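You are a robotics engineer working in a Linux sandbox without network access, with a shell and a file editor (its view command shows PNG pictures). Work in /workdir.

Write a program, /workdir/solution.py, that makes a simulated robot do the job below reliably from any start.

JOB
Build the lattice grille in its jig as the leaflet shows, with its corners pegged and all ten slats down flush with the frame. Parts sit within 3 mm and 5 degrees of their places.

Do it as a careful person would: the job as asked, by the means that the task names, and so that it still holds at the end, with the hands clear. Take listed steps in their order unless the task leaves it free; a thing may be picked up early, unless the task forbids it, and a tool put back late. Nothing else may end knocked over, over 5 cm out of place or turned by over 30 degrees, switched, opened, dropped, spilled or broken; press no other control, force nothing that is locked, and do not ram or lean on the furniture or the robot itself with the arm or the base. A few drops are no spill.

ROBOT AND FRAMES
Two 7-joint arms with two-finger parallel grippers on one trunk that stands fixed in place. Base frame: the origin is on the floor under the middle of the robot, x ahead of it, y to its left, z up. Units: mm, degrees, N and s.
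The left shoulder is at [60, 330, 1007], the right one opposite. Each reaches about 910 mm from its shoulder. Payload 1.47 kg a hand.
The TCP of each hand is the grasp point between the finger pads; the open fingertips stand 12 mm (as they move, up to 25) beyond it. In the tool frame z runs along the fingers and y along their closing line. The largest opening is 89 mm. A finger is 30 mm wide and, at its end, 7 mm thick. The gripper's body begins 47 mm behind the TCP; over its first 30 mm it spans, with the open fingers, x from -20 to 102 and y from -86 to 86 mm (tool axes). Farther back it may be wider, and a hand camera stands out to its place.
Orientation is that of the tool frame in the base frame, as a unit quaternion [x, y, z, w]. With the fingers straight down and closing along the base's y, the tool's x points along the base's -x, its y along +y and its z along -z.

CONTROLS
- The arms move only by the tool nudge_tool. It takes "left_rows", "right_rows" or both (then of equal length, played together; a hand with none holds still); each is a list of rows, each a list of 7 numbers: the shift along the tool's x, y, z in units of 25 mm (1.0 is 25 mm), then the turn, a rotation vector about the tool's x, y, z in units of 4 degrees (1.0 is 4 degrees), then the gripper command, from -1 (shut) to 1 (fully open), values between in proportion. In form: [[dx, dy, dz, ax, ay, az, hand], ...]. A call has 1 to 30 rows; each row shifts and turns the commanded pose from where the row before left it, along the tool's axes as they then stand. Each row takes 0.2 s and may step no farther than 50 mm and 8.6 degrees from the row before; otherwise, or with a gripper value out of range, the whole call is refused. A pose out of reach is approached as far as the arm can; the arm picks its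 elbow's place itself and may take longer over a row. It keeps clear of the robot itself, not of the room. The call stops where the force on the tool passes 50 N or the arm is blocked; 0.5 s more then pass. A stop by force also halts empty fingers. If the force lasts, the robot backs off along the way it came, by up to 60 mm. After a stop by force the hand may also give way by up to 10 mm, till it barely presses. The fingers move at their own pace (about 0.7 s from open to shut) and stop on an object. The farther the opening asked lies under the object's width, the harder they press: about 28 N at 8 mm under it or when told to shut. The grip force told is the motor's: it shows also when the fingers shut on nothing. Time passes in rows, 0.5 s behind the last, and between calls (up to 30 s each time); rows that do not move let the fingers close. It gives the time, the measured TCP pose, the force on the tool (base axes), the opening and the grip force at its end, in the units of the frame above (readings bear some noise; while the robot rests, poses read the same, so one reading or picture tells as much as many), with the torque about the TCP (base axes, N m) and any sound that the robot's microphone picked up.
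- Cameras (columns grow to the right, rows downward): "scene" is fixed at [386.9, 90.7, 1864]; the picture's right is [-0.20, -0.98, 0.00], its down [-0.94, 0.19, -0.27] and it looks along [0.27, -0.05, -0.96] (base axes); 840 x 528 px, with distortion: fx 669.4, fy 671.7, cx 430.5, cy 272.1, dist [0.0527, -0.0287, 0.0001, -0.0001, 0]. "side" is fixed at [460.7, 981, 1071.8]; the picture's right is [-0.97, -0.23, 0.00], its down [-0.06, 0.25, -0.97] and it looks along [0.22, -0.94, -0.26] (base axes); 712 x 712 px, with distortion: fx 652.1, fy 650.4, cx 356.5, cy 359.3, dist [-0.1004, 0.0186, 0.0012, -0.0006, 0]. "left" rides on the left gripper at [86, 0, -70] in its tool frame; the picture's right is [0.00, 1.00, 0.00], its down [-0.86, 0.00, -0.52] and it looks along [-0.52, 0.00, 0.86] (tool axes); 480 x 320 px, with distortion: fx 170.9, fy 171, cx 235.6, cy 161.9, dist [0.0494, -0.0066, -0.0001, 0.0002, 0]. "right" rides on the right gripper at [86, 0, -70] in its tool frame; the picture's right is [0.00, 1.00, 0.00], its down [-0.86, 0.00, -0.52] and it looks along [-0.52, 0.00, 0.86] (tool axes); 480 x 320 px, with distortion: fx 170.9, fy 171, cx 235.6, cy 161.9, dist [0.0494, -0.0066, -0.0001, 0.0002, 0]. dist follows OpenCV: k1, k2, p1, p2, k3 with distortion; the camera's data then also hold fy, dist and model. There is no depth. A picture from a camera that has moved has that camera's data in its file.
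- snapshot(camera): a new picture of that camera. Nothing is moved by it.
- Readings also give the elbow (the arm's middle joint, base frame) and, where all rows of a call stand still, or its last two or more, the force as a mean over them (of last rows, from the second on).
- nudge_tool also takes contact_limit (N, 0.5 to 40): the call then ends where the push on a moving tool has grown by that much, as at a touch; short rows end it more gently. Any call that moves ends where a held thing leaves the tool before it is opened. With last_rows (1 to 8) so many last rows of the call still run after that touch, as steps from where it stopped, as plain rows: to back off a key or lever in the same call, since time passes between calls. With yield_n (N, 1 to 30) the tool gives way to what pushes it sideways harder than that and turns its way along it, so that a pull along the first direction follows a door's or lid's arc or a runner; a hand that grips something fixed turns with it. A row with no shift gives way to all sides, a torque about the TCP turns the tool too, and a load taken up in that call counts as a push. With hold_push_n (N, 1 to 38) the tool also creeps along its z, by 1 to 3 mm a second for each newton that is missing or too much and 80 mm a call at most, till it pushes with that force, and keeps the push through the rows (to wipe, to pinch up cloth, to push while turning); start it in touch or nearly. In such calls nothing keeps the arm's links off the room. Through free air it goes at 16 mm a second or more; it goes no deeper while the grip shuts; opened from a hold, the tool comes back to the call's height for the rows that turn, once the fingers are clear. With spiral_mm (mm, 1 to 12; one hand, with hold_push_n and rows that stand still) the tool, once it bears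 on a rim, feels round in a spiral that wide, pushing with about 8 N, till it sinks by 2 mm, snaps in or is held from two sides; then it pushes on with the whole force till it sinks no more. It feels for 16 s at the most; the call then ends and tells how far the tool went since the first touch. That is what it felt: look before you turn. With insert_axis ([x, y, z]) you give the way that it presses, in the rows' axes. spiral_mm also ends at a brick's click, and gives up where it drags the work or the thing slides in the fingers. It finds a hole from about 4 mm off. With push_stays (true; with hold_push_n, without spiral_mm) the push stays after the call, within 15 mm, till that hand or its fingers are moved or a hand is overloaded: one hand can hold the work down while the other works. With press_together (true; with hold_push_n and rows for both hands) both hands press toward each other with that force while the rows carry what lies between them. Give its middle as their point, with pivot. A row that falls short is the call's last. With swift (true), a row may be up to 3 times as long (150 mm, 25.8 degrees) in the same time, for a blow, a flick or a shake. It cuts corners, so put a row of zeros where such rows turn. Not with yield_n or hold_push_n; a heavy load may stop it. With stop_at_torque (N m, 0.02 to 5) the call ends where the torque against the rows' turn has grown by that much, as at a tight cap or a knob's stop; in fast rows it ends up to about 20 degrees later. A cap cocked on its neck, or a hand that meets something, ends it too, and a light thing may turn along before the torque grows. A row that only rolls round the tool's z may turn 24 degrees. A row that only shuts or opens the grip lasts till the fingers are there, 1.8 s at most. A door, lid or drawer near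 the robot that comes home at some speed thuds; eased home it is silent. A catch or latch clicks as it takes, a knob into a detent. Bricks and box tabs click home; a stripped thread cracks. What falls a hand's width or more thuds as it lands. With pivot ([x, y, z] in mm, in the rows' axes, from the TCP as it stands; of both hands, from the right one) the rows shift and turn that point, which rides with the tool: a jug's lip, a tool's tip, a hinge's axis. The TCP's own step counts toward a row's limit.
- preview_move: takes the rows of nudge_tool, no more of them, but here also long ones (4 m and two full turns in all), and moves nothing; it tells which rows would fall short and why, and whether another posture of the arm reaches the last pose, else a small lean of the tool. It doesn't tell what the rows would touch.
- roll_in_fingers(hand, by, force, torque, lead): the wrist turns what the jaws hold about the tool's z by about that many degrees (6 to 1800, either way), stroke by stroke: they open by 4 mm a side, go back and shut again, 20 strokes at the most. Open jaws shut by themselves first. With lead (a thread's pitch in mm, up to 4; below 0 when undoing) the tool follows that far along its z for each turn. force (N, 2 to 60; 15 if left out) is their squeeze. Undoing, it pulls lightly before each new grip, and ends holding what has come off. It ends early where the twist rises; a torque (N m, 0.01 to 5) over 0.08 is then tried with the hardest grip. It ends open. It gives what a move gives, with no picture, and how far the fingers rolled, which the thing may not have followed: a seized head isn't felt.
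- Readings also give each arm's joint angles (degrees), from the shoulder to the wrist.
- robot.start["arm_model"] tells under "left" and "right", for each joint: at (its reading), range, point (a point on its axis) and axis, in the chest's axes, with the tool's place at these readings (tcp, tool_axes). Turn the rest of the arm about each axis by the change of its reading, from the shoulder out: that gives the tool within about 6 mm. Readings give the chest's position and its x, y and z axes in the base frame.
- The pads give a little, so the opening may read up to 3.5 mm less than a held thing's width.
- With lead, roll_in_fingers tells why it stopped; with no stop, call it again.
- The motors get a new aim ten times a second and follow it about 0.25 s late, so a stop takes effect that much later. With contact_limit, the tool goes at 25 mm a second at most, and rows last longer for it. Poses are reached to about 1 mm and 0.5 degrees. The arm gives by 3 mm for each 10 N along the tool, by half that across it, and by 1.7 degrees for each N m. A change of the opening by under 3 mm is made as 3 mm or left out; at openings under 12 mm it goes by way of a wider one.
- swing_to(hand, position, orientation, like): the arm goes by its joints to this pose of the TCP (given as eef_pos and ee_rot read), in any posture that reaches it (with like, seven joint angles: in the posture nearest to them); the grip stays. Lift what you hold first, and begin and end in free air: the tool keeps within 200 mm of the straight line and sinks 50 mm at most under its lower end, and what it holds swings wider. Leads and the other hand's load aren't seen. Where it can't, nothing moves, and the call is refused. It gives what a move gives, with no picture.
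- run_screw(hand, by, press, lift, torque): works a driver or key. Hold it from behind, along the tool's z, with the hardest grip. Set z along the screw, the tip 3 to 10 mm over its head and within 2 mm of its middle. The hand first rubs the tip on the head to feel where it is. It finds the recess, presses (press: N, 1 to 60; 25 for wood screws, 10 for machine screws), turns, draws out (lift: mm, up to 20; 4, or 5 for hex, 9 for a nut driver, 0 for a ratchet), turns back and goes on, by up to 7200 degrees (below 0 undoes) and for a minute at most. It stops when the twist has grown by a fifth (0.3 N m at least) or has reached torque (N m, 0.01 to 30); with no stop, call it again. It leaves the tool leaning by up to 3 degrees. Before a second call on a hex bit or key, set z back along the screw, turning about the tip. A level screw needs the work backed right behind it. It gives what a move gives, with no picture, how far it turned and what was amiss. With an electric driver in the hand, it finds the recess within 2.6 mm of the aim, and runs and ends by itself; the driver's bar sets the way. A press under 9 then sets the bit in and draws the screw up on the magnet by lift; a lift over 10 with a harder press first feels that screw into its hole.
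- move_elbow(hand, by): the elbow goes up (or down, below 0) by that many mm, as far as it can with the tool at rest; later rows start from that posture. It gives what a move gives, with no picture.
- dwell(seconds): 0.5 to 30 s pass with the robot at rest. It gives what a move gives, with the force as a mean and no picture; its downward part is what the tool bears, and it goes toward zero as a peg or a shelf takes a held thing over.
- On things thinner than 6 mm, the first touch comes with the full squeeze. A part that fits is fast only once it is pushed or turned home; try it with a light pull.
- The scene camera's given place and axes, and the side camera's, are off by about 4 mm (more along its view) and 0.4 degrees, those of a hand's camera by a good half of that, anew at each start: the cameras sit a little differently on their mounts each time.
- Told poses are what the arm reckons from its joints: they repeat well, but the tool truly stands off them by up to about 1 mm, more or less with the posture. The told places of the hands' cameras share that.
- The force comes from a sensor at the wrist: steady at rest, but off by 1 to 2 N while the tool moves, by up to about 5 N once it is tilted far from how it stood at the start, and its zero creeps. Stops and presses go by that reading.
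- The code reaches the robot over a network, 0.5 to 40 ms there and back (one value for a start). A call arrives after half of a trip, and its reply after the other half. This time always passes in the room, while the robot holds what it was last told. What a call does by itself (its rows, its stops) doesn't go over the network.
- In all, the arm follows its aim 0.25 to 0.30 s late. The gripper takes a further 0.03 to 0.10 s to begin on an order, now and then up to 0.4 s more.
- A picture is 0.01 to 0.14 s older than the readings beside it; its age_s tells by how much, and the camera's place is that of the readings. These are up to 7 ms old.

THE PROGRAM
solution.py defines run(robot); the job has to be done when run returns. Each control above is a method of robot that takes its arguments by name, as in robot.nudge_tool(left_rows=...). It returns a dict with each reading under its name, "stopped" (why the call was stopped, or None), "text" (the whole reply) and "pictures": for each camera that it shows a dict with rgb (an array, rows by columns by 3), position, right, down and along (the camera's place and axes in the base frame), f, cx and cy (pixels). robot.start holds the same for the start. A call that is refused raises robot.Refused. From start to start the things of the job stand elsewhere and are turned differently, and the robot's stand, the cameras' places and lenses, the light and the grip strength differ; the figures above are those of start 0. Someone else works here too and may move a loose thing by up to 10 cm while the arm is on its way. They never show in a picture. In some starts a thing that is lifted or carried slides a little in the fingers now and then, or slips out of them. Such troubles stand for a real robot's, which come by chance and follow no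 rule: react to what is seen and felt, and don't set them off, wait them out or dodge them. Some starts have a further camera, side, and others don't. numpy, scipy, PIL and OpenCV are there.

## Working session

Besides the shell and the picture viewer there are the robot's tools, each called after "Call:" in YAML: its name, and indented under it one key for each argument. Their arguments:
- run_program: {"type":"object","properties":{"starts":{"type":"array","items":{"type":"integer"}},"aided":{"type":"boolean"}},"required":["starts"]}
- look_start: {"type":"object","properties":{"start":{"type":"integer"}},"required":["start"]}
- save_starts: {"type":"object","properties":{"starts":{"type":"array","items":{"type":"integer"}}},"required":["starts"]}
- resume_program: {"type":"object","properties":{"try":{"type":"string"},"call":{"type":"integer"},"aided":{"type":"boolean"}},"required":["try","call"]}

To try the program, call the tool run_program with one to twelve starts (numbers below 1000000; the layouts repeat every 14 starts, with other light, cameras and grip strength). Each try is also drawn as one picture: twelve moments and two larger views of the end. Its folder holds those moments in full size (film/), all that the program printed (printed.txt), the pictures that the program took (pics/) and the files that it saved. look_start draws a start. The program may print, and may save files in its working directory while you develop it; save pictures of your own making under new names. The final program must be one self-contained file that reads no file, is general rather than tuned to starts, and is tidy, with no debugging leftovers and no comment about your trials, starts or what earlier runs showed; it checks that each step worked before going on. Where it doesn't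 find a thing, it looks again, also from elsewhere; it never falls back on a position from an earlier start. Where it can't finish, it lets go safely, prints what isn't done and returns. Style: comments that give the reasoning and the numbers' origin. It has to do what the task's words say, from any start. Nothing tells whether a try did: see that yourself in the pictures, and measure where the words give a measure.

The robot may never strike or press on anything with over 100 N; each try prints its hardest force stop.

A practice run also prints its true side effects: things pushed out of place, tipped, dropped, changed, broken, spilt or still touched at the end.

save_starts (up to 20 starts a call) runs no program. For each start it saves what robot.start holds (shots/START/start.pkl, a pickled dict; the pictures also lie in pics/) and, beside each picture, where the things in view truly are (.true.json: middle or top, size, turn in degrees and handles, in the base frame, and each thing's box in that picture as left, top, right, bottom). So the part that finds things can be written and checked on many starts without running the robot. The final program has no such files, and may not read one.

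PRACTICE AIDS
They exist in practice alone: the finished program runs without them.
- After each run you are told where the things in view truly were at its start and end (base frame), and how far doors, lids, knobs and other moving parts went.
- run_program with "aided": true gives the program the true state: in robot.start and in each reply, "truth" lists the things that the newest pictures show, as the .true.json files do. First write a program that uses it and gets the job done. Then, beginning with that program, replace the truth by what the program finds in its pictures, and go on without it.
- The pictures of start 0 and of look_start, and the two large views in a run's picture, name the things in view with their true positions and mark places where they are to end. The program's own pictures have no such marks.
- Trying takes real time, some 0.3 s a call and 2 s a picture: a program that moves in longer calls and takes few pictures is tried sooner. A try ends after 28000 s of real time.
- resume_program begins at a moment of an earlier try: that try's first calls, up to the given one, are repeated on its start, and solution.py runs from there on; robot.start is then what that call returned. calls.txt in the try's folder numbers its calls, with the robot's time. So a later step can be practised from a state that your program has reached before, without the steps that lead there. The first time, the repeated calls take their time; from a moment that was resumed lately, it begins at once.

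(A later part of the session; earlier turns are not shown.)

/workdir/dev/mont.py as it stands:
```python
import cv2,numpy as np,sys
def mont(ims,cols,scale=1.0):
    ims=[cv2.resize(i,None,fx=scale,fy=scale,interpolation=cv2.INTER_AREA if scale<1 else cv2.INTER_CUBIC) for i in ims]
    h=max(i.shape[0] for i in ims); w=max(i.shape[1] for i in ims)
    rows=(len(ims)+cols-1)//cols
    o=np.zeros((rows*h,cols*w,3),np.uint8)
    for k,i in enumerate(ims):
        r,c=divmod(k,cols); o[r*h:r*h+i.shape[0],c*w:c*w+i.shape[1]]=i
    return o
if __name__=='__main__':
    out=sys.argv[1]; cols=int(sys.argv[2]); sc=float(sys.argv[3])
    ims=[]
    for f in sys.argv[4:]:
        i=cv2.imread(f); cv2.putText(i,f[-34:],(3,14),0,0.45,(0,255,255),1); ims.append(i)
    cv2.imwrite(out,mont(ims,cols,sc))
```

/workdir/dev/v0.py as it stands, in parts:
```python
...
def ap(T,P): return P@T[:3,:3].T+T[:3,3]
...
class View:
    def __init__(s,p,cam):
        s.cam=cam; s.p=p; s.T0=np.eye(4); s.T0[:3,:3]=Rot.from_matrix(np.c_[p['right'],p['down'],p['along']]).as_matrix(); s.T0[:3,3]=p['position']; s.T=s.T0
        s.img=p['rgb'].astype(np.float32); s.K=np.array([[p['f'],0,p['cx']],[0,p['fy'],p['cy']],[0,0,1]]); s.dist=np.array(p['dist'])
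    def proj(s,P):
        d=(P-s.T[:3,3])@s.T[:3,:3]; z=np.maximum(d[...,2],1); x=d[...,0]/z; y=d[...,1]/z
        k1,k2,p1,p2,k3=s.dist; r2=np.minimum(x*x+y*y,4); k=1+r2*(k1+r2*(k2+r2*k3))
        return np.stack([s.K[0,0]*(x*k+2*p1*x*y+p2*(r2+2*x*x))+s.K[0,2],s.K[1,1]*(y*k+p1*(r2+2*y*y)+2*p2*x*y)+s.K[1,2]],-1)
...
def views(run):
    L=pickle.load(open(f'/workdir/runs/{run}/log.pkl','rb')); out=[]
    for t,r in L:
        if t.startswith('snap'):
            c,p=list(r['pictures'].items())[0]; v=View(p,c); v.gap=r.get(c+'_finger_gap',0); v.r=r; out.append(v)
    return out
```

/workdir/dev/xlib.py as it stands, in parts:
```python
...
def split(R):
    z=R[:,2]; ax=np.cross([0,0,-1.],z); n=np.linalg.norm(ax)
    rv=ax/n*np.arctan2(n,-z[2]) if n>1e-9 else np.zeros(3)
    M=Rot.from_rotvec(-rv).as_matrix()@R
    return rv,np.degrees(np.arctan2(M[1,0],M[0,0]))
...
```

Call:
run_program:
  starts: [0]
  aided: true

```text
start 0: the program ran to its end; ended at 63 s after 37 calls; force stops 0; side effects: none; picture: runs/005_start0/film.png
truly, at the start (base frame, mm): long frame rail middle [684.0, 205.0, 754.0], turned 2.0 degrees; short frame stile middle [800.0, -324.0, 754.0], turned -95.0 degrees; long frame rail middle [676.0, 285.0, 754.0], turned -14.0 degrees; short frame stile middle [888.0, -194.0, 754.0], turned -102.0 degrees; maple slat middle [541.0, -259.0, 758.0], turned -86.0 degrees; maple slat middle [579.0, -256.0, 758.0], turned -86.0 degrees; maple slat middle [617.0, -254.0, 758.0], turned -86.0 degrees; maple slat middle [655.0, -251.0, 758.0], turned -86.0 degrees; maple slat middle [692.0, -248.0, 758.0], turned -86.0 degrees; maple slat middle [730.0, -246.0, 758.0], turned -86.0 degrees; walnut slat middle [689.0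, 482.0, 758.0], turned 6.0 degrees; walnut slat middle [694.0, 444.0, 758.0], turned 6.0 degrees; walnut slat middle [698.0, 406.0, 758.0], turned 6.0 degrees; walnut slat middle [702.0, 369.0, 758.0], turned 6.0 degrees; corner peg middle [578.0, 40.0, 761.0], turned -93.0 degrees; corner peg middle [576.0, -6.0, 761.0], turned -93.0 degrees
truly, at the end (base frame, mm): long frame rail middle [684.0, 205.0, 754.0], turned 2.0 degrees; short frame stile middle [800.0, -324.0, 754.0], turned -95.0 degrees; long frame rail middle [676.0, 285.0, 754.0], turned -14.0 degrees; short frame stile middle [859.0, -187.0, 754.0], turned -102.0 degrees; maple slat middle [541.0, -259.0, 758.0], turned -86.0 degrees; maple slat middle [579.0, -256.0, 758.0], turned -86.0 degrees; maple slat middle [617.0, -254.0, 758.0], turned -86.0 degrees; maple slat middle [655.0, -251.0, 758.0], turned -86.0 degrees; maple slat middle [692.0, -248.0, 758.0], turned -86.0 degrees; maple slat middle [730.0, -246.0, 758.0], turned -86.0 degrees; walnut slat middle [689.0, 482.0, 758.0], turned 6.0 degrees; walnut slat middle [694.0, 444.0, 758.0], turned 6.0 degrees; walnut slat middle [698.0, 406.0, 758.0], turned 6.0 degrees; walnut slat middle [702.0, 369.0, 758.0], turned 6.0 degrees; corner peg middle [578.0, 40.0, 761.0], turned -93.0 degrees; corner peg middle [575.0, -6.0, 761.0], turned -93.0 degrees
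4, 0.01, 0.0] gap 14.8 27.6 j [75, 46, -46, 99, 51, 39, -30] S499 
pull err [ 0.37 -0.69  0.48] 0.13 r p [577.9, 39.1, 800.8] F [-0.2, 0.4, 0.2] T [-0.01, -0.03, -0.02] gap 14.8 27.3 j [74, 46, -46, 99, 50, 39, -30] S499 
pull err [-0.83  0.71 -0.42] 0.34 r p [576.7, 40.5, 801.9] F [-0.2, 0.3, 0.1] T [-0.06, -0.02, -0.02] gap 14.8 28.1 j [75, 46, -46, 99, 50, 39, -30] S499 
lift err [-0.03 -0.69  0.38] 0.35 r p [577.5, 39.1, 846.7] F [0.0, -0.4, -0.2] T [0.06, 0.0, 0.0] gap 14.8 27.5 j [77, 42, -51, 98, 47, 44, -28] S503 
[([577.0, 40.0, 812.0], -93.0, 0), ([575.0, -5.0, 761.0], -93.0, 0)]
a err [-0.4 -0.4 -0.4] 0.21 r p [559.6, -60.4, 949.6] F [0.4, 0.0, 0.4] T [-0.01, 0.07, -0.01] gap 14.8 28.1 j [90, 23, -69, 111, 32, 48, -29] S459 
g err [0.5 0.2 0.4] 0.20 r p [520.5, -39.8, 950.4] F [0.2, -0.5, 0.0] T [0.07, 0.04, -0.01] gap 14.8 28.3 j [79, 24, -55, 100, 21, 67, -72] S506 
g err [ 1.8  0.4 -0.3] 0.35 l p [521.8, 60.4, 879.7] F [-2.5, -3.1, -0.3] T [0.0, 0.09, 0.35] gap 88.8 0.1 j [5, 40, -4, 117, 97, 100, -157] S416 
g err [-0.8 -0.5 -0.6] 0.49 l p [519.2, 199.5, 899.4] F [-2.3, -2.9, -0.5] T [-0.06, 0.09, 0.33] gap 88.8 0.0 j [-5, 40, -12, 115, 84, 112, -155] S423 
g err [0.6 0.  1.4] 0.34 r p [520.6, -40.0, 951.4] F [0.6, -0.2, 0.2] T [0.02, 0.1, -0.01] gap 14.8 28.0 j [89, 33, -71, 99, 33, 71, 9] S505 
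g err [-0.3  0.1 -0.1] 0.11 l p [519.7, 60.1, 879.9] F [-2.4, -3.0, 0.0] T [0.02, 0.08, 0.35] gap 88.8 0.0 j [6, 40, -4, 117, 97, 101, -157] S415 
g err [0.4 0.8 0.4] 0.26 l p [520.4, 200.8, 900.4] F [-2.2, -3.1, -0.1] T [-0.02, 0.09, 0.3] gap 88.8 0.0 j [-4, 40, -13, 114, 84, 112, -155] S425 
a err [-0.5  0.5  0. ] 0.49 l p [559.5, 350.5, 950.0] F [-0.4, 0.4, 0.0] T [-0.04, -0.05, -0.01] gap 88.8 0.0 j [22, 7, -26, 112, 3, 61, -95] S463 
back err [-0.93  0.81 -0.42] 0.41 r p [576.6, 40.6, 845.9] F [0.2, -0.3, 0.4] T [0.04, 0.04, 0.02] gap 14.8 27.1 j [78, 43, -52, 98, 48, 44, -28] S502 
back err [ 1.27 -0.99 -0.12] 0.15 r p [578.8, 38.8, 826.2] F [0.3, -0.1, 0.2] T [0.0, 0.05, 0.0] gap 14.8 27.5 j [76, 45, -49, 99, 49, 42, -30] S501 
put err [-0.03 -0.29  0.58] 0.16 r p [577.5, 39.5, 795.9] F [0.8, 0.5, 2.5] T [-0.04, 0.08, 0.0] gap 14.8 27.8 j [75, 47, -46, 99, 52, 39, -31] S498 
gap30 r p [576.4, 39.6, 794.9] F [0.2, 0.0, 0.8] T [-0.01, 0.06, 0.01] gap 29.5 0.0 j [75, 47, -46, 99, 52, 39, -31] S497 
up err [-0.43 -0.49  0.18] 0.36 r p [577.1, 39.3, 856.5] F [0.5, -0.1, 0.3] T [0.01, 0.08, 0.01] gap 29.5 0.0 j [79, 42, -53, 98, 46, 45, -27] S503
```

```bash
cd /workdir; d=$(ls -d runs/* | tail -1); cut -c1-200 $d/printed.txt | sed -n 3,21p; cd dev; python3 - <<'E'
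from v0 import *
from mont import mont
import glob
B,C=pickle.load(open('geo.pkl','rb')); V=views(sorted(glob.glob('../runs/*'))[-1].split('/')[-1])
ims=[v.p['rgb'][:,80:400,::-1] for v in (V[1],V[3],V[5])]
out=[]
for v,ax in zip(V[6:],(1,0)):
    v.T=v.T0@C['left']; T=np.eye(4); T[:3,:3]=Rot.from_quat(v.r['right_ee_rot']).as_matrix(); T[:3,3]=v.r['right_eef_pos']
    s=6; U,Z=np.meshgrid(np.arange(-60,60,1/s),np.arange(-70,60,1/s)); P=np.zeros(U.shape+(3,)); P[...,ax]=U; P[...,2]=Z
    uv=v.proj(ap(T,P)).astype(np.float32); o=cv2.remap(v.p['rgb'][...,::-1],uv[...,0],uv[...,1],cv2.INTER_CUBIC); o=(255*(o/255)**.55).astype(np.uint8)
    for k in range(0,800,60):
        for m in range(0,800,60): cv2.circle(o,(k,m),1,(0,255,255),-1)
    cv2.circle(o,(360,420),4,(0,0,255),-1); out.append(o)
cv2.imwrite('out/a.png',np.hstack(out+[cv2.resize(np.vstack(ims),(260,780))]))
E
```

```text
gap0 r p [559.8, -299.7, 949.9] F [0.0, -0.1, 0.1] T [0.01, 0.0, -0.01] gap 0.0 22.4 j [64, 15, -66, 111, 16, 63, -98] S466 
621.4012228812913
above err [0.04 0.83 1.53] 0.41 r p [882.9, -190.6, 839.7] F [0.3, -0.3, -0.3] T [0.04, 0.0, 0.01] gap 0.0 22.4 j [36, 74, -51, 57, 83, 25, 65] S605 
above err [ 0.64 -0.17  0.53] 0.15 r p [893.5, -191.6, 803.7] F [0.2, -0.5, 0.5] T [0.06, 0.06, 0.03] gap 0.0 22.9 j [33, 81, -50, 50, 81, 23, 69] S620 
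down err [-0.36  0.73 -0.57] 0.11 r p [892.5, -190.7, 787.6] F [0.4, -0.2, 0.0] T [0.05, 0.0, 0.02] gap 0.0 22.2 j [32, 82, -49, 48, 82, 22, 69] S621 
drag err [-0.7  -0.32 -0.37] 0.11 r p [857.9, -184.6, 787.8] F [1.4, -0.7, 0.5] T [0.01, 0.05, 0.0] gap 0.0 23.1 j [39, 75, -47, 63, 91, 19, 56] S589 
[([800.0, -324.0, 754.0], -95.0, 0), ([859.0, -187.0, 754.0], -102.0, 0)]
up err [-1.   0.1 -1.7] 0.31 r p [856.9, -184.5, 866.1] F [0.1, 0.3, -0.8] T [0.0, -0.05, -0.04] gap 0.0 22.4 j [43, 68, -52, 69, 85, 25, 61] S579 
[([800.0, -324.0, 754.0], -95.0, 0), ([859.0, -187.0, 754.0], -102.0, 0)]
gap30 r p [857.6, -185.0, 867.9] F [0.6, -0.1, 0.1] T [0.03, 0.07, -0.01] gap 30.0 0.0 j [43, 68, -52, 68, 85, 25, 61] S579 
above err [ 0.37  2.11 -0.82] 0.29 r p [577.9, 41.9, 855.5] F [-0.2, 0.0, 0.4] T [0.0, -0.01, -0.01] gap 30.0 0.2 j [77, 42, -51, 98, 45, 44, -26] S505 
down err [ 0.67 -0.69 -0.12] 0.13 r p [578.2, 39.1, 796.2] F [0.1, 0.2, 0.3] T [-0.03, 0.02, -0.01] gap 30.0 0.0 j [74, 47, -46, 99, 51, 39, -31] S499 
gap0 r p [578.2, 39.1, 796.2] F [0.2, 0.3, 0.3] T [-0.04, 0.03, -0.01] gap 14.8 27.8 j [74, 47, -46, 99, 51, 39, -31] S499 
pull err [-0.33  0.61  0.28] 0.13 r p [577.2, 40.4, 798.6] F [0.0, -0.7, 0.2] T [0.04, 0.01, 0.0] gap 14.8 27.6 j [75, 46, -46, 99, 51, 39, -30] S499 
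pull err [ 0.37 -0.69  0.48] 0.13 r p [577.9, 39.1, 800.8] F [-0.2, 0.4, 0.2] T [-0.01, -0.03, -0.02] gap 14.8 27.3 j [74, 46, -46, 99, 50, 39, -30] S499 
pull err [-0.83  0.71 -0.42] 0.34 r p [576.7, 40.5, 801.9] F [-0.2, 0.3, 0.1] T [-0.06, -0.02, -0.02] gap 14.8 28.1 j [75, 46, -46, 99, 50, 39, -30] S499 
lift err [-0.03 -0.69  0.38] 0.35 r p [577.5, 39.1, 846.7] F [0.0, -0.4, -0.2] T [0.06, 0.0, 0.0] gap 14.8 27.5 j [77, 42, -51, 98, 47, 44, -28] S503 
[([577.0, 40.0, 812.0], -93.0, 0), ([575.0, -5.0, 761.0], -93.0, 0)]
a err [-0.4 -0.4 -0.4] 0.21 r p [559.6, -60.4, 949.6] F [0.4, 0.0, 0.4] T [-0.01, 0.07, -0.01] gap 14.8 28.1 j [90, 23, -69, 111, 32, 48, -29] S459 
```

View /workdir/dev/out/a.png

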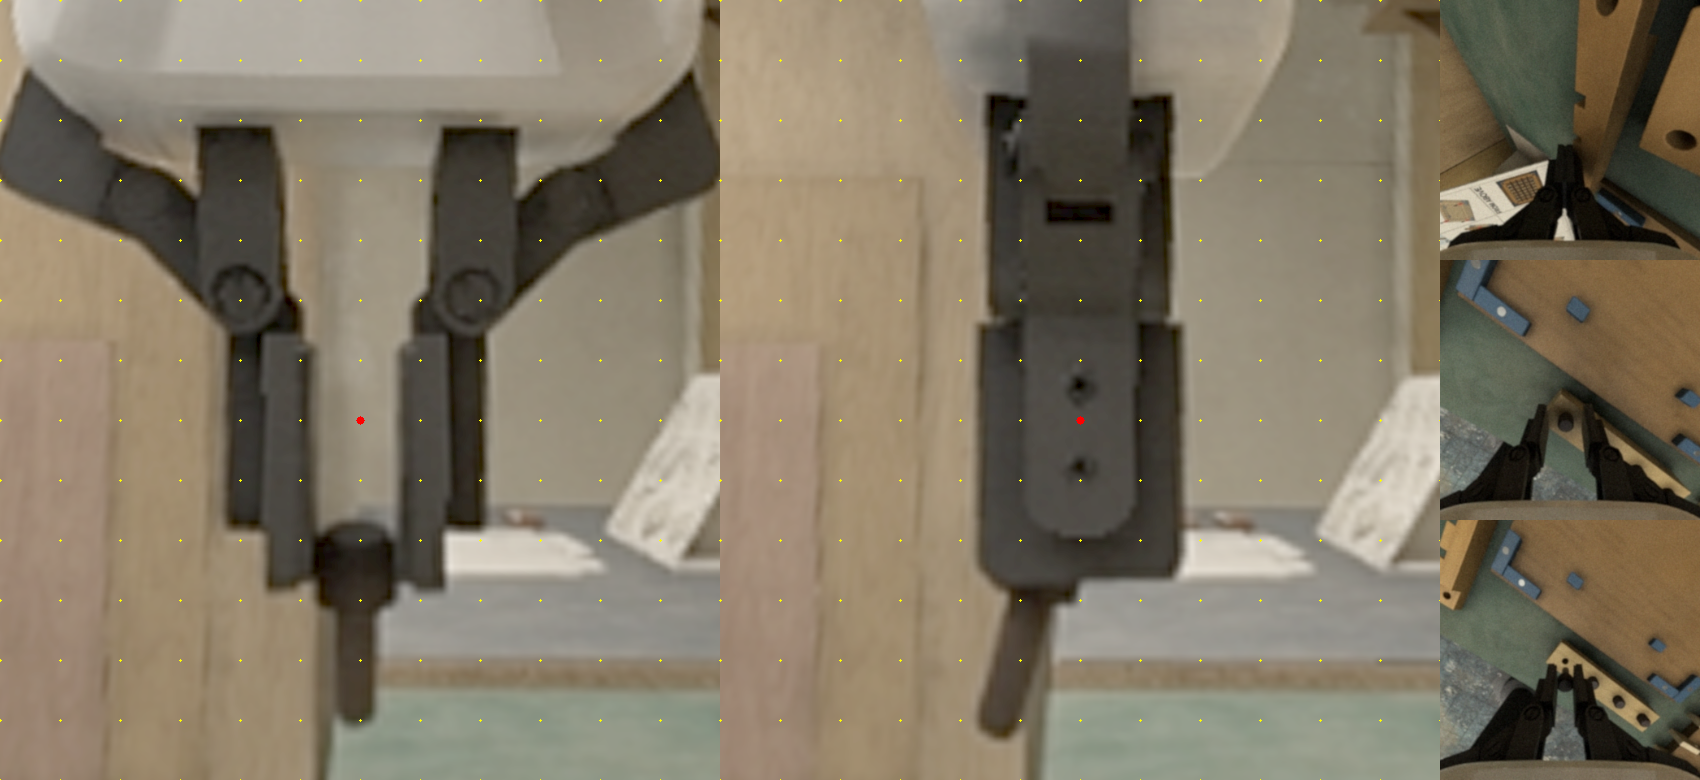

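```bash
mkdir -p /workdir/dev/src; cd /workdir/dev; cat > src/10_geometry.py <<'E'
import itertools

import cv2
import numpy as np
from scipy.ndimage import gaussian_filter1d
from scipy.spatial.transform import Rotation

# ---------------------------------------------------------------------------
# Poses: 4 x 4 matrices in the base frame, mm and degrees
# ---------------------------------------------------------------------------

inv = np.linalg.inv
norm = np.linalg.norm


def step(x=0.0, y=0.0, z=0.0, rx=0.0, ry=0.0, rz=0.0):
    """The pose with this origin and this rotation vector."""
    pose = np.eye(4)
    pose[:3, :3] = cv2.Rodrigues(np.radians([rx, ry, rz]))[0]
    pose[:3, 3] = x, y, z
    return pose


def between(a, b):
    """The six numbers of the step that leads from a to b, in a's axes."""
    d = inv(a) @ b
    return np.r_[d[:3, 3], Rotation.from_matrix(d[:3, :3]).as_rotvec(degrees=True)]


def apply(pose, points):
    return np.asarray(points, float) @ pose[:3, :3].T + pose[:3, 3]


def raised(pose, height):
    return step(z=height) @ pose


def heading(vector):
    return np.degrees(np.arctan2(vector[1], vector[0]))


def wrapped(angle):
    return (angle + 180) % 360 - 180


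def unit(v):
    return v / np.maximum(norm(v, axis=-1, keepdims=True), 1e-9)


def dot(a, b):
    return (a * b).sum(-1)


def tilt_of(pose):
    return np.degrees(np.arccos(np.clip(pose[2, 2], -1, 1)))


def grid(*axes):
    return np.array(list(itertools.product(*axes)), float)


def row(count, pitch):
    """Evenly spaced places, centred on zero."""
    return (np.arange(count) - (count - 1) / 2) * pitch

E
cat > src/20_shapes.py <<'E'

# ---------------------------------------------------------------------------
# The things: sizes were measured by fitting these models to close pictures
# ---------------------------------------------------------------------------

BENCH_Z = 740.0       # the bench top; the jig's fit corrects it
PITCH = 33.4          # from slat to slat, both ways
BAR_WIDTH, BAR_HEIGHT, LAP = 24.0, 28.0, 14.0
SLAT_WIDTH, SLAT_HEIGHT = 8.0, 24.0
NOTCH = 8.8           # so a slat has 0.4 mm of play to each side
RAIL_X, STILE_Y = 91.4, 125.0   # the frame's centre lines in the jig
BOARD, STOP_HEIGHT = 8.8, 9.4
RACK_PITCH, RACK_FLOOR = 38.0, 6.0
PEG_PITCH, PEG_FLOOR, SHANK = 46.0, 3.0, 24.0

# Colours of upward faces under middling light; only their ratios are used.
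(GREEN, OAK, SHADED_OAK, PLY, BLUE, MAPLE, WALNUT, RACK_WOOD, PINE, EBONY, HOLE) = range(11)
COLOURS = np.array([(74, 86, 68), (176, 130, 72), (110, 80, 45), (136, 98, 58), (72, 92, 108),
                    (186, 164, 122), (88, 58, 42), (112, 82, 52), (184, 152, 92), (60, 48, 42),
                    (50, 36, 22)], np.float32)
SIDE_SHADE = 0.55     # upright faces get about half the light


class Boxes:
    """A shape made of boxes (x0, x1, y0, y1, z0, z1, colour) and bored holes.

    Its origin is the middle of its underside; x runs along its length.
    """

    def __init__(self, name, boxes, holes=(), turns=(0,)):
        self.name, self.holes, self.turns = name, holes, turns
        boxes = np.array(boxes, float)
        self.low, self.high = np.sort(boxes[:, :6].reshape(-1, 3, 2)).transpose(2, 0, 1)
        self.colours = boxes[:, 6].astype(int)
        self.bounds = np.array([self.low.min(0), self.high.max(0)])
        self.size = self.bounds[1] - self.bounds[0]
        self.outline = None

    def contains(self, points, margin=0.0):
        points = points[:, None]
        return ((points > self.low - margin) & (points < self.high + margin)).all(2).any(1)

    def edges(self, eye):
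        """Points every 2.5 mm on the outer edges, and the edges' directions."""
        if self.outline is None:
            cuts = [np.unique(np.r_[self.low[:, a], self.high[:, a]].round(3)) for a in range(3)]
            points, directions = [], []
            for a in range(3):
                spots = np.concatenate([(c + d) / 2 + row(int((d - c + 0.5) / 2.5), 2.5)
                                        for c, d in zip(cuts[a], cuts[a][1:])])
                trial = grid(*[spots if b == a else cuts[b] for b in range(3)])
                around = grid(*[[0] if b == a else [-0.02, 0.02] for b in range(3)])
                # On an outer edge just one of the four quarters around is solid.
                points.append(trial[sum(self.contains(trial + q) for q in around) == 1])
                directions.append(np.tile(np.eye(3)[a], (len(points[-1]), 1)))
            self.outline = np.vstack(points), np.vstack(directions)
        return self.outline

    def hit(self, eye, rays):
        """Per ray: distance (inf for a miss), normal, colour and a number for the face."""
        a, b = (self.low - eye) / rays[:, None], (self.high - eye) / rays[:, None]
        enter = np.minimum(a, b)
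        far = enter.max(2)
        far[(far > np.maximum(a, b).min(2)) | (far < 0)] = np.inf
        each, box = np.arange(len(rays)), far.argmin(1)
        far, axis = far[each, box], enter[each, box].argmax(1)
        spot = eye + np.minimum(far, 1e4)[:, None] * rays
        colour, face = self.colours[box], 1000 * axis + spot[each, axis].round(1)
        for *centre, radius in self.holes:
            bored = (axis == 2) & (norm(spot - centre, axis=1) < radius)
            colour[bored], face[bored] = HOLE, 3000
        return far, -np.eye(3)[axis] * np.sign(rays), colour, face


class Cones:
    """A round shape made of cone frusta (z0, z1, radius at z0, radius at z1)."""

    def __init__(self, name, cones, colour):
        self.name, self.cones, self.colours = name, cones, [colour]
        self.turns = range(0, 360, 30)
        radius = np.max(np.array(cones)[:, 2:])
        self.bounds = np.array([(-radius, -radius, 0), (radius, radius, cones[-1][1])])
        self.size = self.bounds[1] - self.bounds[0]

    def contains(self, points, margin=0.0):
        out, z = norm(points[:, :2], axis=1) - margin, points[:, 2]
        return np.any([(z > z0 - margin) & (z < z1 + margin) & (out < max(r0, r1))
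                       for z0, z1, r0, r1 in self.cones], axis=0)

    def edges(self, eye):
        """Points on the rims and on the flanks' outline as seen from eye."""
        points, directions = [], []
        for z0, z1, r0, r1 in self.cones:
            for (z, r), a in itertools.product([(z0, r0), (z1, r1)], row(24, np.pi / 12)):
                points.append((r * np.cos(a), r * np.sin(a), z))
                directions.append((-np.sin(a), np.cos(a), 0))
            slope = (r1 - r0) / (z1 - z0)
            graze = (r0 + slope * (eye[2] - z0)) / max(norm(eye[:2]), 1e-6)
            if abs(graze) < 1:
                for z, side in grid(np.arange(z0 + 1, z1, 1.5), (-1, 1)):
                    a = np.arctan2(eye[1], eye[0]) + side * np.arccos(graze)
                    r = r0 + slope * (z - z0)
                    points.append((r * np.cos(a), r * np.sin(a), z))
                    directions.append((slope * np.cos(a), slope * np.sin(a), 1))
        return np.array(points), np.array(directions)

    def hit(self, eye, rays):
        """As Boxes.hit."""
        fars, normals = [], []
        for z0, z1, r0, r1 in self.cones:
            for z, r, sign in (z0, r0, -1), (z1, r1, 1):
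                far = (z - eye[2]) / rays[:, 2]
                met = norm(eye[:2] + far[:, None] * rays[:, :2], axis=1) < r
                fars.append(np.where(met, far, np.inf))
                normals.append(np.tile([0.0, 0.0, sign], (len(rays), 1)))
            slope = (r1 - r0) / (z1 - z0)
            r, growth = r0 + slope * (eye[2] - z0), slope * rays[:, 2]
            a = dot(rays[:, :2], rays[:, :2]) - growth ** 2
            b = rays[:, :2] @ eye[:2] - r * growth
            root = b * b - a * (eye[:2] @ eye[:2] - r * r)
            far = (-b - np.sqrt(abs(root))) / a
            spot = eye + far[:, None] * rays
            fars.append(np.where((root > 0) & (spot[:, 2] > z0) & (spot[:, 2] < z1), far, np.inf))
            normals.append(unit(spot * [1, 1, 0]))
        each, face = np.arange(len(rays)), np.argmin(fars, axis=0)
        return (np.array(fars)[face, each], np.array(normals)[face, each],
                np.full(len(rays), self.colours[0]), face)


def teeth(half_length, notches, width=NOTCH):
    """The stretches (from, to) that a row of notches leaves standing."""
    flanks = (row(notches, PITCH)[:, None] + [-width / 2, width / 2]).ravel()
    return np.r_[-half_length, flanks, half_length].reshape(-1, 2)


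def frame_bar(name, hole_x, notches, lap_z):
    """A rail or stile: notches on its +y side, a bored half lap at each end."""
    w, shoulder, floor = BAR_WIDTH / 2, hole_x - 12.45, BAR_HEIGHT - SLAT_HEIGHT
    boxes = [(-shoulder, shoulder, -w, 4, 0, BAR_HEIGHT, OAK),
             (-shoulder, shoulder, 4, w, 0, floor, SHADED_OAK)]
    boxes += [(a, b, 4, w, floor, BAR_HEIGHT, OAK) for a, b in teeth(shoulder, notches)]
    boxes += [(s * shoulder, s * (hole_x + w), -w, w, lap_z, lap_z + LAP, OAK) for s in (-1, 1)]
    holes = [(s * hole_x, 0, z, 4.1) for s in (-1, 1) for z in (lap_z, lap_z + LAP)]
    return Boxes(name, boxes, holes)


def slat(name, half_length, notches, width, comb_z, colour):
    """A slat, notched through the half of its height that begins at comb_z."""
    w, half = SLAT_WIDTH / 2, SLAT_HEIGHT / 2
    boxes = [(-half_length, half_length, -w, w, half - comb_z, SLAT_HEIGHT - comb_z, colour)]
    boxes += [(a, b, -w, w, comb_z, comb_z + half, colour)
              for a, b in teeth(half_length, notches, width)]
    return Boxes(name, boxes, turns=(0, 180))


RAIL = frame_bar("rail", STILE_Y, 6, 0)
STILE = frame_bar("stile", RAIL_X, 4, LAP)
MAPLE_SLAT = slat("maple slat", 86.8, 4, NOTCH, SLAT_HEIGHT / 2, MAPLE)
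WALNUT_SLAT = slat("walnut slat", 120.3, 6, 9.0, 0, WALNUT)
PEG = Cones("peg", [(0, 1.5, 2.4, 3.6), (1.5, SHANK, 3.6, 3.6), (SHANK, 36, 7.4, 6.2)], EBONY)
PEG_BLOCK = Boxes("peg block", [(-88, 88, -17.1, 17.1, 0, 27, PINE)], turns=(0, 180))
MAPLE_RACK = Boxes("maple rack", [(-52, 52, -109, 109, 0, 13.6, RACK_WOOD)], turns=(0, 180))
WALNUT_RACK = Boxes("walnut rack", [(-62, 62, -71, 71, 0, 13.6, RACK_WOOD)], turns=(0, 180))
JIG = Boxes("jig", [(-121.9, 121.9, -155.5, 155.5, 0, BOARD, PLY)] + [
    (a * x0, a * x1, b * y0, b * y1, BOARD, BOARD + STOP_HEIGHT, BLUE)
    for a, b in grid((-1, 1), (-1, 1))
    for x0, x1, y0, y1 in [(104.6, 117.7, 94, 138.1), (74.6, 117.7, 138.1, 151.3),
                           (67.9, 78.7, 58.1, 75.5)]], turns=(0, 180))
BENCH = Boxes("bench", [(-3000, 3000, -3000, 3000, -30, 0, GREEN)])


def finger_length(gap):
    """How far the tips stand beyond the TCP, from touching the bench at these openings."""
    return np.interp(gap, [0, 24, 40, 60, 89], [25.0, 25.4, 24.3, 21.3, 12.5])


def gripper_shape(gap, margin):
    """Pads, their backs, links and housing, in tool axes, grown by margin."""
    tip, pad = finger_length(gap), gap / 2
    fingers = [(15.5, pad, pad + 7, tip - 40, tip), (8.5, pad, pad + 13.5, tip - 42, tip - 7.5),
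               (15, pad, pad + 20, tip - 50, tip - 38), (15, min(pad, 12), pad + 32, -60, tip - 47),
               (9, pad, 54 + 0.36 * gap, -65, tip - 56)]
    boxes = [(-x - margin, x + margin, s * (y0 - margin), s * (y1 + margin), z0, z1 + margin, HOLE)
             for x, y0, y1, z0, z1 in fingers for s in (-1, 1)]
    boxes += [(-22 - margin, 22 + margin, -54, 54, -70, -45 + margin, HOLE),
              (-37, 33 + margin, -56, 56, -150, -62 + margin, HOLE)]
    return Boxes("gripper", boxes)


class Thing:
    """A shape and where it is believed to be."""

    def __init__(self, shape, pose):
        self.shape, self.pose = shape, pose

    def at(self, *point):
        return apply(self.pose, point)

    def corners(self):
        return apply(self.pose, grid(*self.shape.bounds.T))

E
cat > src/30_vision.py <<'E'

# ---------------------------------------------------------------------------
# Seeing: the models' edges are laid over a picture and drawn onto its edges
# ---------------------------------------------------------------------------

# Log colours are mixed into brightness, red against green and green against
# blue. Hue counts more, because the shading of a face is only roughly known.
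TONE_MIX = np.array([[0.25, 0.3, 0.15], [1.6, -1.6, 0.0], [0.0, 1.0, -1.0]], np.float32)
EDGE_SIGMA = 0.6      # px; three times the scatter, as neighbours' errors are alike


def tone(rgb):
    """Colour in a form whose differences don't depend on exposure or colour cast."""
    return np.log(np.maximum(rgb, 0) + 10) @ TONE_MIX.T


def cast(things, eye, rays):
    """What each ray meets first: distance, number of the thing, face, upness and colour."""
    far, who = np.full(len(rays), 1e5), np.full(len(rays), -1)
    face, up, colour = np.zeros(len(rays)), np.ones(len(rays)), np.zeros(len(rays), int)
    for number, thing in enumerate(things):
        origin, local = apply(inv(thing.pose), eye), rays @ thing.pose[:3, :3] + 1e-12
        a, b = (thing.shape.bounds[:, None] - origin) / local
        leave = np.maximum(a, b).min(1)
        some = np.flatnonzero((np.minimum(a, b).max(1) < np.minimum(leave, far)) & (leave > 0))
        if len(some):
            distance, normal, paint, side = thing.shape.hit(origin, local[some])
            first = distance < far[some]
            some = some[first]
            far[some], who[some], face[some] = distance[first], number, side[first]
            up[some], colour[some] = normal[first] @ thing.pose[2, :3], paint[first]
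    return far, who, face, up, colour


class Offset:
    """A small unknown correction of a camera's pose; fit() treats it as it does a thing."""

    def __init__(self):
        self.pose = np.eye(4)


class View:
    """A picture. mount corrects its camera's told pose, slop the arm's error in this posture."""

    def __init__(self, picture, mount):
        self.rgb = picture["rgb"].astype(np.float32)
        self.matrix = np.array([[picture["f"], 0, picture["cx"]],
                                [0, picture.get("fy", picture["f"]), picture["cy"]], [0, 0, 1]])
        self.distortion = np.array(picture.get("dist", np.zeros(5)), float)
        self.told = step(*picture["position"])
        axes = np.c_[picture["right"], picture["down"], picture["along"]]
        self.told[:3, :3] = Rotation.from_matrix(axes).as_matrix()
        self.mount, self.slop = mount, Offset()
        self.screens = []     # parts of the robot that stand in the picture

    @property
    def pose(self):
        return self.told @ self.mount.pose @ self.slop.pose

    def project(self, points):
        local = apply(inv(self.pose), points)
        x, y = np.moveaxis(local[..., :2] / np.maximum(local[..., 2:], 1e-3), -1, 0)
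        k1, k2, p1, p2, k3 = self.distortion
        r2 = np.minimum(x * x + y * y, 4)    # the polynomial holds only inside the picture
        k = 1 + r2 * (k1 + r2 * (k2 + r2 * k3))
        bent = np.stack([x * k + 2 * p1 * x * y + p2 * (r2 + 2 * x * x),
                         y * k + 2 * p2 * x * y + p1 * (r2 + 2 * y * y)], -1)
        return bent * self.matrix.diagonal()[:2] + self.matrix[:2, 2]

    def rays(self, pixels):
        flat = cv2.undistortPointsIter(pixels.reshape(-1, 1, 2), self.matrix, self.distortion,
                                       None, None, (cv2.TERM_CRITERIA_COUNT, 12, 0))[:, 0]
        return unit(np.c_[flat, np.ones(len(flat))]) @ self.pose[:3, :3].T

    def shows(self, pixels, border=5):
        return ((pixels > border) & (pixels < np.array(self.rgb.shape[1::-1]) - border - 1)).all(-1)

    def flow(self, points, pose):
        """Pixels that points move per mm or degree of a step of pose: points x 6 x 2."""
        here, local = self.project(points), apply(inv(pose), points)
        return np.stack([self.project(apply(pose @ step(*small), local)) - here
                         for small in 0.01 * np.eye(6)], 1) / 0.01


def sample(image, pixels, how=cv2.INTER_LINEAR):
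    spots = pixels.reshape(len(pixels), -1, 2).astype(np.float32)
    return cv2.remap(image, spots, None, how).reshape(*pixels.shape[:-1], -1)


class Outline:
    """The edge points of a thing that a view should show, and the change of tone across each."""

    def __init__(self, view, thing, others):
        self.view = view
        eye = view.pose[:3, 3]
        points, directions = thing.shape.edges(apply(inv(thing.pose), eye))
        points = apply(thing.pose, points)
        pixels = view.project(points)
        along = view.project(points + directions @ thing.pose[:3, :3].T) - pixels
        depth = norm(points - eye, axis=1)
        # Edges seen nearly end on have no clear direction.
        keep = view.shows(pixels) & (norm(along, axis=1) * depth > 0.35 * view.matrix[0, 0])
        points, pixels, along, depth = points[keep], pixels[keep], unit(along[keep]), depth[keep]
        across, change = along[:, ::-1] * [-1, 1], np.zeros((0, 3))
        keep = np.zeros(0, bool)
        if len(points):
            # Rays just beside the edge tell whether it is in sight; rays 2 px
            # off tell whether another edge lies near enough to blur into it.
            beside = pixels[:, None] + across[:, None] * np.array([[-2], [-0.05], [0.05], [2]])
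            scene = [thing] + view.screens + [other for other in others if other is not thing]
            far, who, face, up, colour = (
                a.reshape(-1, 4) for a in cast(scene, eye, view.rays(beside)))
            face = face + 1e4 * who
            shade = np.interp(up, [0.2, 0.8], [SIDE_SHADE, 1])
            tones = tone(COLOURS[colour] * shade[..., None])
            change = tones[:, 2] - tones[:, 1]
            on_edge = abs(far[:, 1:3] - depth[:, None]) < 1.5
            own = who[:, 1:3] == 0
            # Where a face stands on another thing, the edge is lost in shadow.
            foot = on_edge.all(1) & ~own.all(1) & (own & (up[:, 1:3] < 0.5)).any(1)
            keep = ((on_edge & own).any(1) & (far[:, 1:3].min(1) > depth - 1.5) & ~foot
                    & (face[:, 0] == face[:, 1]) & (face[:, 2] == face[:, 3])
                    & ~((who > 0) & (who <= len(view.screens))).any(1)
                    & (norm(change, axis=1) > 0.12))
        self.points, self.pixels, self.change = points[keep], pixels[keep], change[keep]
        self.along, self.across = along[keep], across[keep]

    def __len__(self):
        return len(self.points)

    def measure(self, reach):
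        """Per point: how many pixels across the true edge lies, and whether one was found."""
        ticks = np.arange(-reach - 2, reach + 2.01, 0.25)
        spots = (self.pixels[:, None, None] + self.across[:, None, None] * ticks[:, None, None]
                 + self.along[:, None, None] * row(3, 1.0)[:, None])
        profile = sample(self.view.rgb, spots, cv2.INTER_CUBIC).mean(2)
        steep = norm(gaussian_filter1d(profile, 2.8, axis=1, order=1), axis=2)
        tones = tone(gaussian_filter1d(profile, 2.0, axis=1))
        seen = tones[:, 14:-2] - tones[:, 2:-14]      # over 1.5 px to each side
        share = dot(seen, self.change[:, None]) / dot(self.change, self.change)[:, None]
        before, here, after = steep[:, 7:-9], steep[:, 8:-8], steep[:, 9:-7]
        ticks = ticks[8:-8]
        worth = ((here >= before) & (here > after) & (share > 0.25)) * np.minimum(share, 1)
        each, best = np.arange(len(self)), (worth * np.exp(-(ticks / reach) ** 2)).argmax(1)
        peak = 0.125 * (before - after) / np.minimum(before - 2 * here + after, -1e-6)
        return ticks[best] + np.clip(peak[each, best], -0.2, 0.2), worth[each, best] > 0

    def agreement(self):
        """The share of these points at which the picture has the expected edge."""
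        if len(self) < 8:
            return 0.0
        miss, found = self.measure(1.5)
        return float(np.mean(found & (abs(miss) < 1)))


def search(view, thing, others, steps):
    """Move the thing by that one of the steps after which its outline fits best."""
    outline = Outline(view, thing, others)
    if len(outline) < 8:
        return
    # Edges along the thing are many and those across it few; both get the same say.
    flow = view.flow(outline.points, thing.pose)
    crosswise = abs(dot(unit(flow[:, 0]), outline.across)) > 0.5
    some = np.concatenate([kind[::len(kind) // 90 + 1] for kind in
                           (np.flatnonzero(crosswise), np.flatnonzero(~crosswise))])
    spots = outline.pixels[some] + np.einsum("sk,pkc->spc", steps, flow[some], optimize=True)
    tones, side = tone(cv2.GaussianBlur(view.rgb, (0, 0), 0.8)), 1.5 * outline.across[some]
    change = outline.change[some].astype(np.float32)
    share = dot(sample(tones, spots + side) - sample(tones, spots - side), change)
    score = (np.clip(share / dot(change, change), -0.3, 0.8) * view.shows(spots)).mean(1)
    # Among equals, the smallest step wins.
    score -= 0.01 * norm(steps / (abs(steps).max(0) + 1e-9), axis=1)
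    thing.pose = thing.pose @ step(*steps[score.argmax()])


def fit(views, things, others, slack, reaches=(2.5, 1.5)):
    """Robust least squares on the edges of things, which others may hide.

    slack maps each thing or camera offset that may change to how far its six
    numbers may be off (one sigma). Each round seeks edges within its reach.
    """
    free = list(slack)
    first = [item.pose for item in free]
    stiffness = np.maximum(np.concatenate([slack[item] for item in free]), 1e-3) ** -2.0
    for reach in reaches:
        slopes, misses = [np.zeros((0, 6 * len(free)))], [np.zeros(0)]
        for view, thing in itertools.product(views, things):
            outline = Outline(view, thing, others)
            if len(outline):
                miss, found = outline.measure(reach)
                slope = np.zeros((len(outline), len(free), 6))
                for item, pose, sign in ((thing, thing.pose, 1), (view.mount, view.pose, -1),
                                         (view.slop, view.pose, -1)):
                    if item in slack:
                        slope[:, free.index(item)] = sign * dot(view.flow(outline.points, pose),
                                                                outline.across[:, None])
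                slopes.append(slope[found].reshape(-1, 6 * len(free)))
                misses.append(miss[found])
        slope, miss = np.vstack(slopes), np.concatenate(misses)
        gone = np.concatenate([between(pose, item.pose) for pose, item in zip(first, free)])
        change = np.zeros(len(gone))
        for scale in reach, reach / 2, 0.6, 0.6:
            weight = (1 + ((miss - slope @ change) / scale) ** 2) ** -2 / EDGE_SIGMA ** 2
            change = np.linalg.solve((slope.T * weight) @ slope + np.diag(stiffness),
                                     (slope.T * weight) @ miss - stiffness * gone)
        for item, small in zip(free, change.reshape(-1, 6)):
            item.pose = item.pose @ step(*small)

E
cat > lib.py <<'E'
"""dev: load the sources as one namespace"""
import glob,pickle,json,sys,os
for _f in sorted(glob.glob('/workdir/dev/src/[1-9]*.py')): exec(compile(open(_f).read(),_f,'exec'))
from mont import mont
np.set_printoptions(precision=2,suppress=True,linewidth=170)
SHAPES={'long frame rail':RAIL,'short frame stile':STILE,'maple slat':MAPLE_SLAT,'walnut slat':WALNUT_SLAT,'corner peg':PEG}
def shot(s):
    st=pickle.load(open(f'/workdir/shots/{s}/start.pkl','rb')); th={}
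    for f in glob.glob(f'/workdir/shots/{s}/pics/*.true.json'):
        for t in json.load(open(f))['things']: th[t['name'],tuple(t['centre'])]=t
    return st,[Thing(SHAPES[t['name']],step(*t['centre'][:2],t['foot_top_z'][0],rz=t['yaw'])) for t in th.values()]
def draw(view,things,others,sc=2):
    im=cv2.resize(view.rgb[...,::-1].astype(np.uint8),None,fx=sc,fy=sc,interpolation=cv2.INTER_CUBIC)
    for t in things:
        o=Outline(view,t,others)
        if len(o):
            m,f=o.measure(1.5)
            for p,ok in zip(o.pixels,f&(abs(m)<1)): cv2.circle(im,tuple(((p+.5)*sc-.5).round().astype(int).tolist()),1,(0,255,255) if ok else (0,0,255),-1)
    return im
E
python3 - <<'E'
from lib import *
bench=Thing(BENCH,step(z=740)); acc={}
for s in range(20):
    st,T=shot(s); v=View(st['pictures']['scene'],Offset()); W=T+[bench]
    fit([v],T,W,{v.mount:[4,4,6,.4,.4,.4]},(6,4,3,2))
    fit([v],T,W,{v.mount:[4,4,6,.4,.4,.4],**{t:[.5,.5,0,0,0,.5] for t in T}},(2,1.5))
    tab=np.median(sample(v.rgb,v.project(grid(np.arange(520,950,10),np.arange(-480,600,10),[740]))),0)
    p=st['pictures']
    print(s,p['scene']['position'].round(),round(p['scene']['f']),between(np.eye(4),v.mount.pose).round(1),tab,[round(np.mean([Outline(v,t,W).agreement() for t in T if t.shape is sh]),2).item() for sh in SHAPES.values()],
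      (inv(np.block([[Rotation.from_quat(st['left_ee_rot']).as_matrix(),np.array(st['left_eef_pos'])[:,None]],[np.zeros(3),1]]))@View(p['left'],Offset()).told)[:3,3].round(),round(p['left']['f']))
    for t in T:
        c=np.median(sample(v.rgb,v.project(apply(t.pose,grid(row(3,33.4) if t.shape is not PEG else [0],[0],[t.shape.size[2]])))),0)
        acc.setdefault(t.shape.name,[]).append(tone(c)-tone(tab))
        if 'slat' in t.shape.name:
            c=sample(v.rgb,v.project(apply(t.pose,[[0,19,7.6]])))[0]; acc.setdefault(t.shape.name+' rack',[]).append(tone(c)-tone(tab))
for k,a in acc.items():
    m=np.median(a,0); print(k,m,np.percentile(abs(a-m),80,axis=0),np.exp(np.linalg.solve(TONE_MIX,m+tone(COLOURS[0])))-10)
E
```

```text
0 [ 387.   91. 1864.] 669 [-3.7 -0.5 -2.9 -0.4 -0.1 -0.2] [81.09 81.   61.41] [0.97, 0.97, 0.74, 0.8, 1.0] [ 86.   0. -70.] 171
1 [ 229.  197. 2200.] 717 [-1.  -5.8 -4.2 -0.6  0.1  0.1] [76.66 86.59 73.94] [1.0, 0.95, 0.72, 0.51, 1.0] [ 85.   0. -70.] 171
2 [ 299.  348. 2238.] 717 [-3.1 -2.6  0.8 -0.  -0.3 -0.3] [73.6  75.   56.41] [0.94, 0.97, 0.72, 0.4, 1.0] [ 85.   0. -70.] 171
3 [ 410.  203. 1853.] 518 [-1.5  1.1 -0.8  0.3  0.2 -0.1] [108.59 118.16  95.93] [1.0, 0.91, 0.68, 0.81, 1.0] [ 85.  -0. -70.] 171
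4 [ 270.  392. 2241.] 717 [ 3.2  0.3  0.7 -0.   0.   0. ] [ 92.56 101.33  80.99] [1.0, 0.95, 0.79, 0.53, 1.0] [ 85.   0. -70.] 171
5 [ 496.  159. 1955.] 506 [-4.1  2.3  0.4  0.5  0.1 -0.1] [64.56 75.31 62.88] [0.98, 0.96, 0.83, 0.64, 0.5] [ 85.   0. -70.] 171
6 [ 322. -169. 2257.] 717 [-5.7 -0.9  6.4  0.3  0.5 -0.4] [84.62 94.66 75.09] [0.96, 0.91, 0.73, 0.84, 1.0] [ 86.  -0. -70.] 171
7 [ 327.  199. 1946.] 584 [ 1.5 -0.5 -6.4  0.2 -0.1 -0.3] [73.56 82.5  71.14] [0.99, 0.9, 0.67, 0.49, 1.0] [ 86.  -0. -70.] 171
8 [ 362.   55. 1865.] 717 [ -5.8  -0.6 -14.4  -0.2   0.2   0. ] [70.37 75.85 59.71] [0.98, 0.96, 0.72, 0.8, 1.0] [ 86.  -0. -70.] 171
9 [ 249.  212. 1962.] 717 [-2.  -4.6 -5.2 -0.1  0.5  0.1] [67.95 75.95 62.34] [0.99, 0.91, 0.7, 0.62, 1.0] [ 86.   0. -70.] 171
10 [ 396.  -19. 1983.] 533 [-5.9 -2.6  0.3  0.4  0.5 -0.2] [74.77 81.84 68.61] [0.99, 0.99, 0.84, 0.78, 0.5] [ 86.  -0. -70.] 171
11 [ 281.  214. 2003.] 717 [-10.    0.8   6.8  -0.2  -0.1   0.3] [71.   82.48 64.72] [0.99, 0.94, 0.73, 0.78, 1.0] [ 86.  -0. -70.] 171
12 [ 406.  150. 1967.] 717 [-7.5 -3.5 -3.2 -0.   0.3 -0.2] [72.54 80.93 67.69] [0.99, 0.93, 0.69, 0.77, 1.0] [ 86.  -0. -70.] 171
13 [ 253. -194. 1912.] 568 [ 2.   2.  -5.7 -0.1  0.4  0.3] [81.13 90.48 70.8 ] [0.91, 0.93, 0.71, 0.46, 0.88] [ 86.  -0. -71.] 171
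14 [ 470.  233. 1862.] 513 [-2.7 -2.3  4.2 -0.3  0.6 -0.2] [77.86 88.1  74.28] [0.98, 0.94, 0.78, 0.62, 1.0] [ 86.  -0. -70.] 171
15 [ 246.  394. 2318.] 717 [-1.6  2.8  4.9 -0.   0.3  0.2] [78.24 88.53 71.52] [1.0, 0.93, 0.65, 0.52, 1.0] [ 86.   0. -70.] 171
16 [ 321.   51. 1816.] 607 [-10.2  -2.9   1.9  -0.4   0.5   0.2] [71.04 74.55 56.8 ] [0.63, 0.27, 0.08, 0.63, 0.3] [ 86.   0. -70.] 171
17 [ 482.  311. 1845.] 474 [-2.2  1.7 -0.6  0.3 -0.   0.1] [75.86 78.99 61.25] [0.99, 0.92, 0.74, 0.57, 1.0] [ 86.   0. -70.] 171
18 [ 271. -246. 2243.] 712 [ 6.6  9.7  0.9 -0.3  0.  -0.2] [73.94 86.69 72.32] [0.96, 0.94, 0.71, 0.76, 1.0] [ 86.   0. -70.] 171
19 [ 526.  262. 1847.] 460 [ 8.3 -1.9  4.4 -0.1 -0.3  0.2] [ 94.56 106.71  87.86] [1.0, 0.91, 0.76, 0.42, 1.0] [ 86.   0. -70.] 171
rail [0.3  0.48 0.23] [0.03 0.03 0.02] [154.58 129.55  80.02]
stile [0.24 0.52 0.28] [0.05 0.03 0.02] [143.92 117.3   68.55]
maple slat [0.5  0.26 0.01] [0.04 0.02 0.02] [179.91 174.05 137.89]
maple slat rack [0.04 0.43 0.13] [0.09 0.09 0.05] [99.19 85.23 58.16]
walnut slat [-0.08  0.49  0.03] [0.05 0.04 0.02] [82.17 67.42 51.15]
walnut slat rack [0.01 0.42 0.12] [0.07 0.43 0.14] [93.3  80.73 55.63]
peg [-0.05  0.26 -0.09] [0.07 0.03 0.03] [75.13 72.71 63.5 ]
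```

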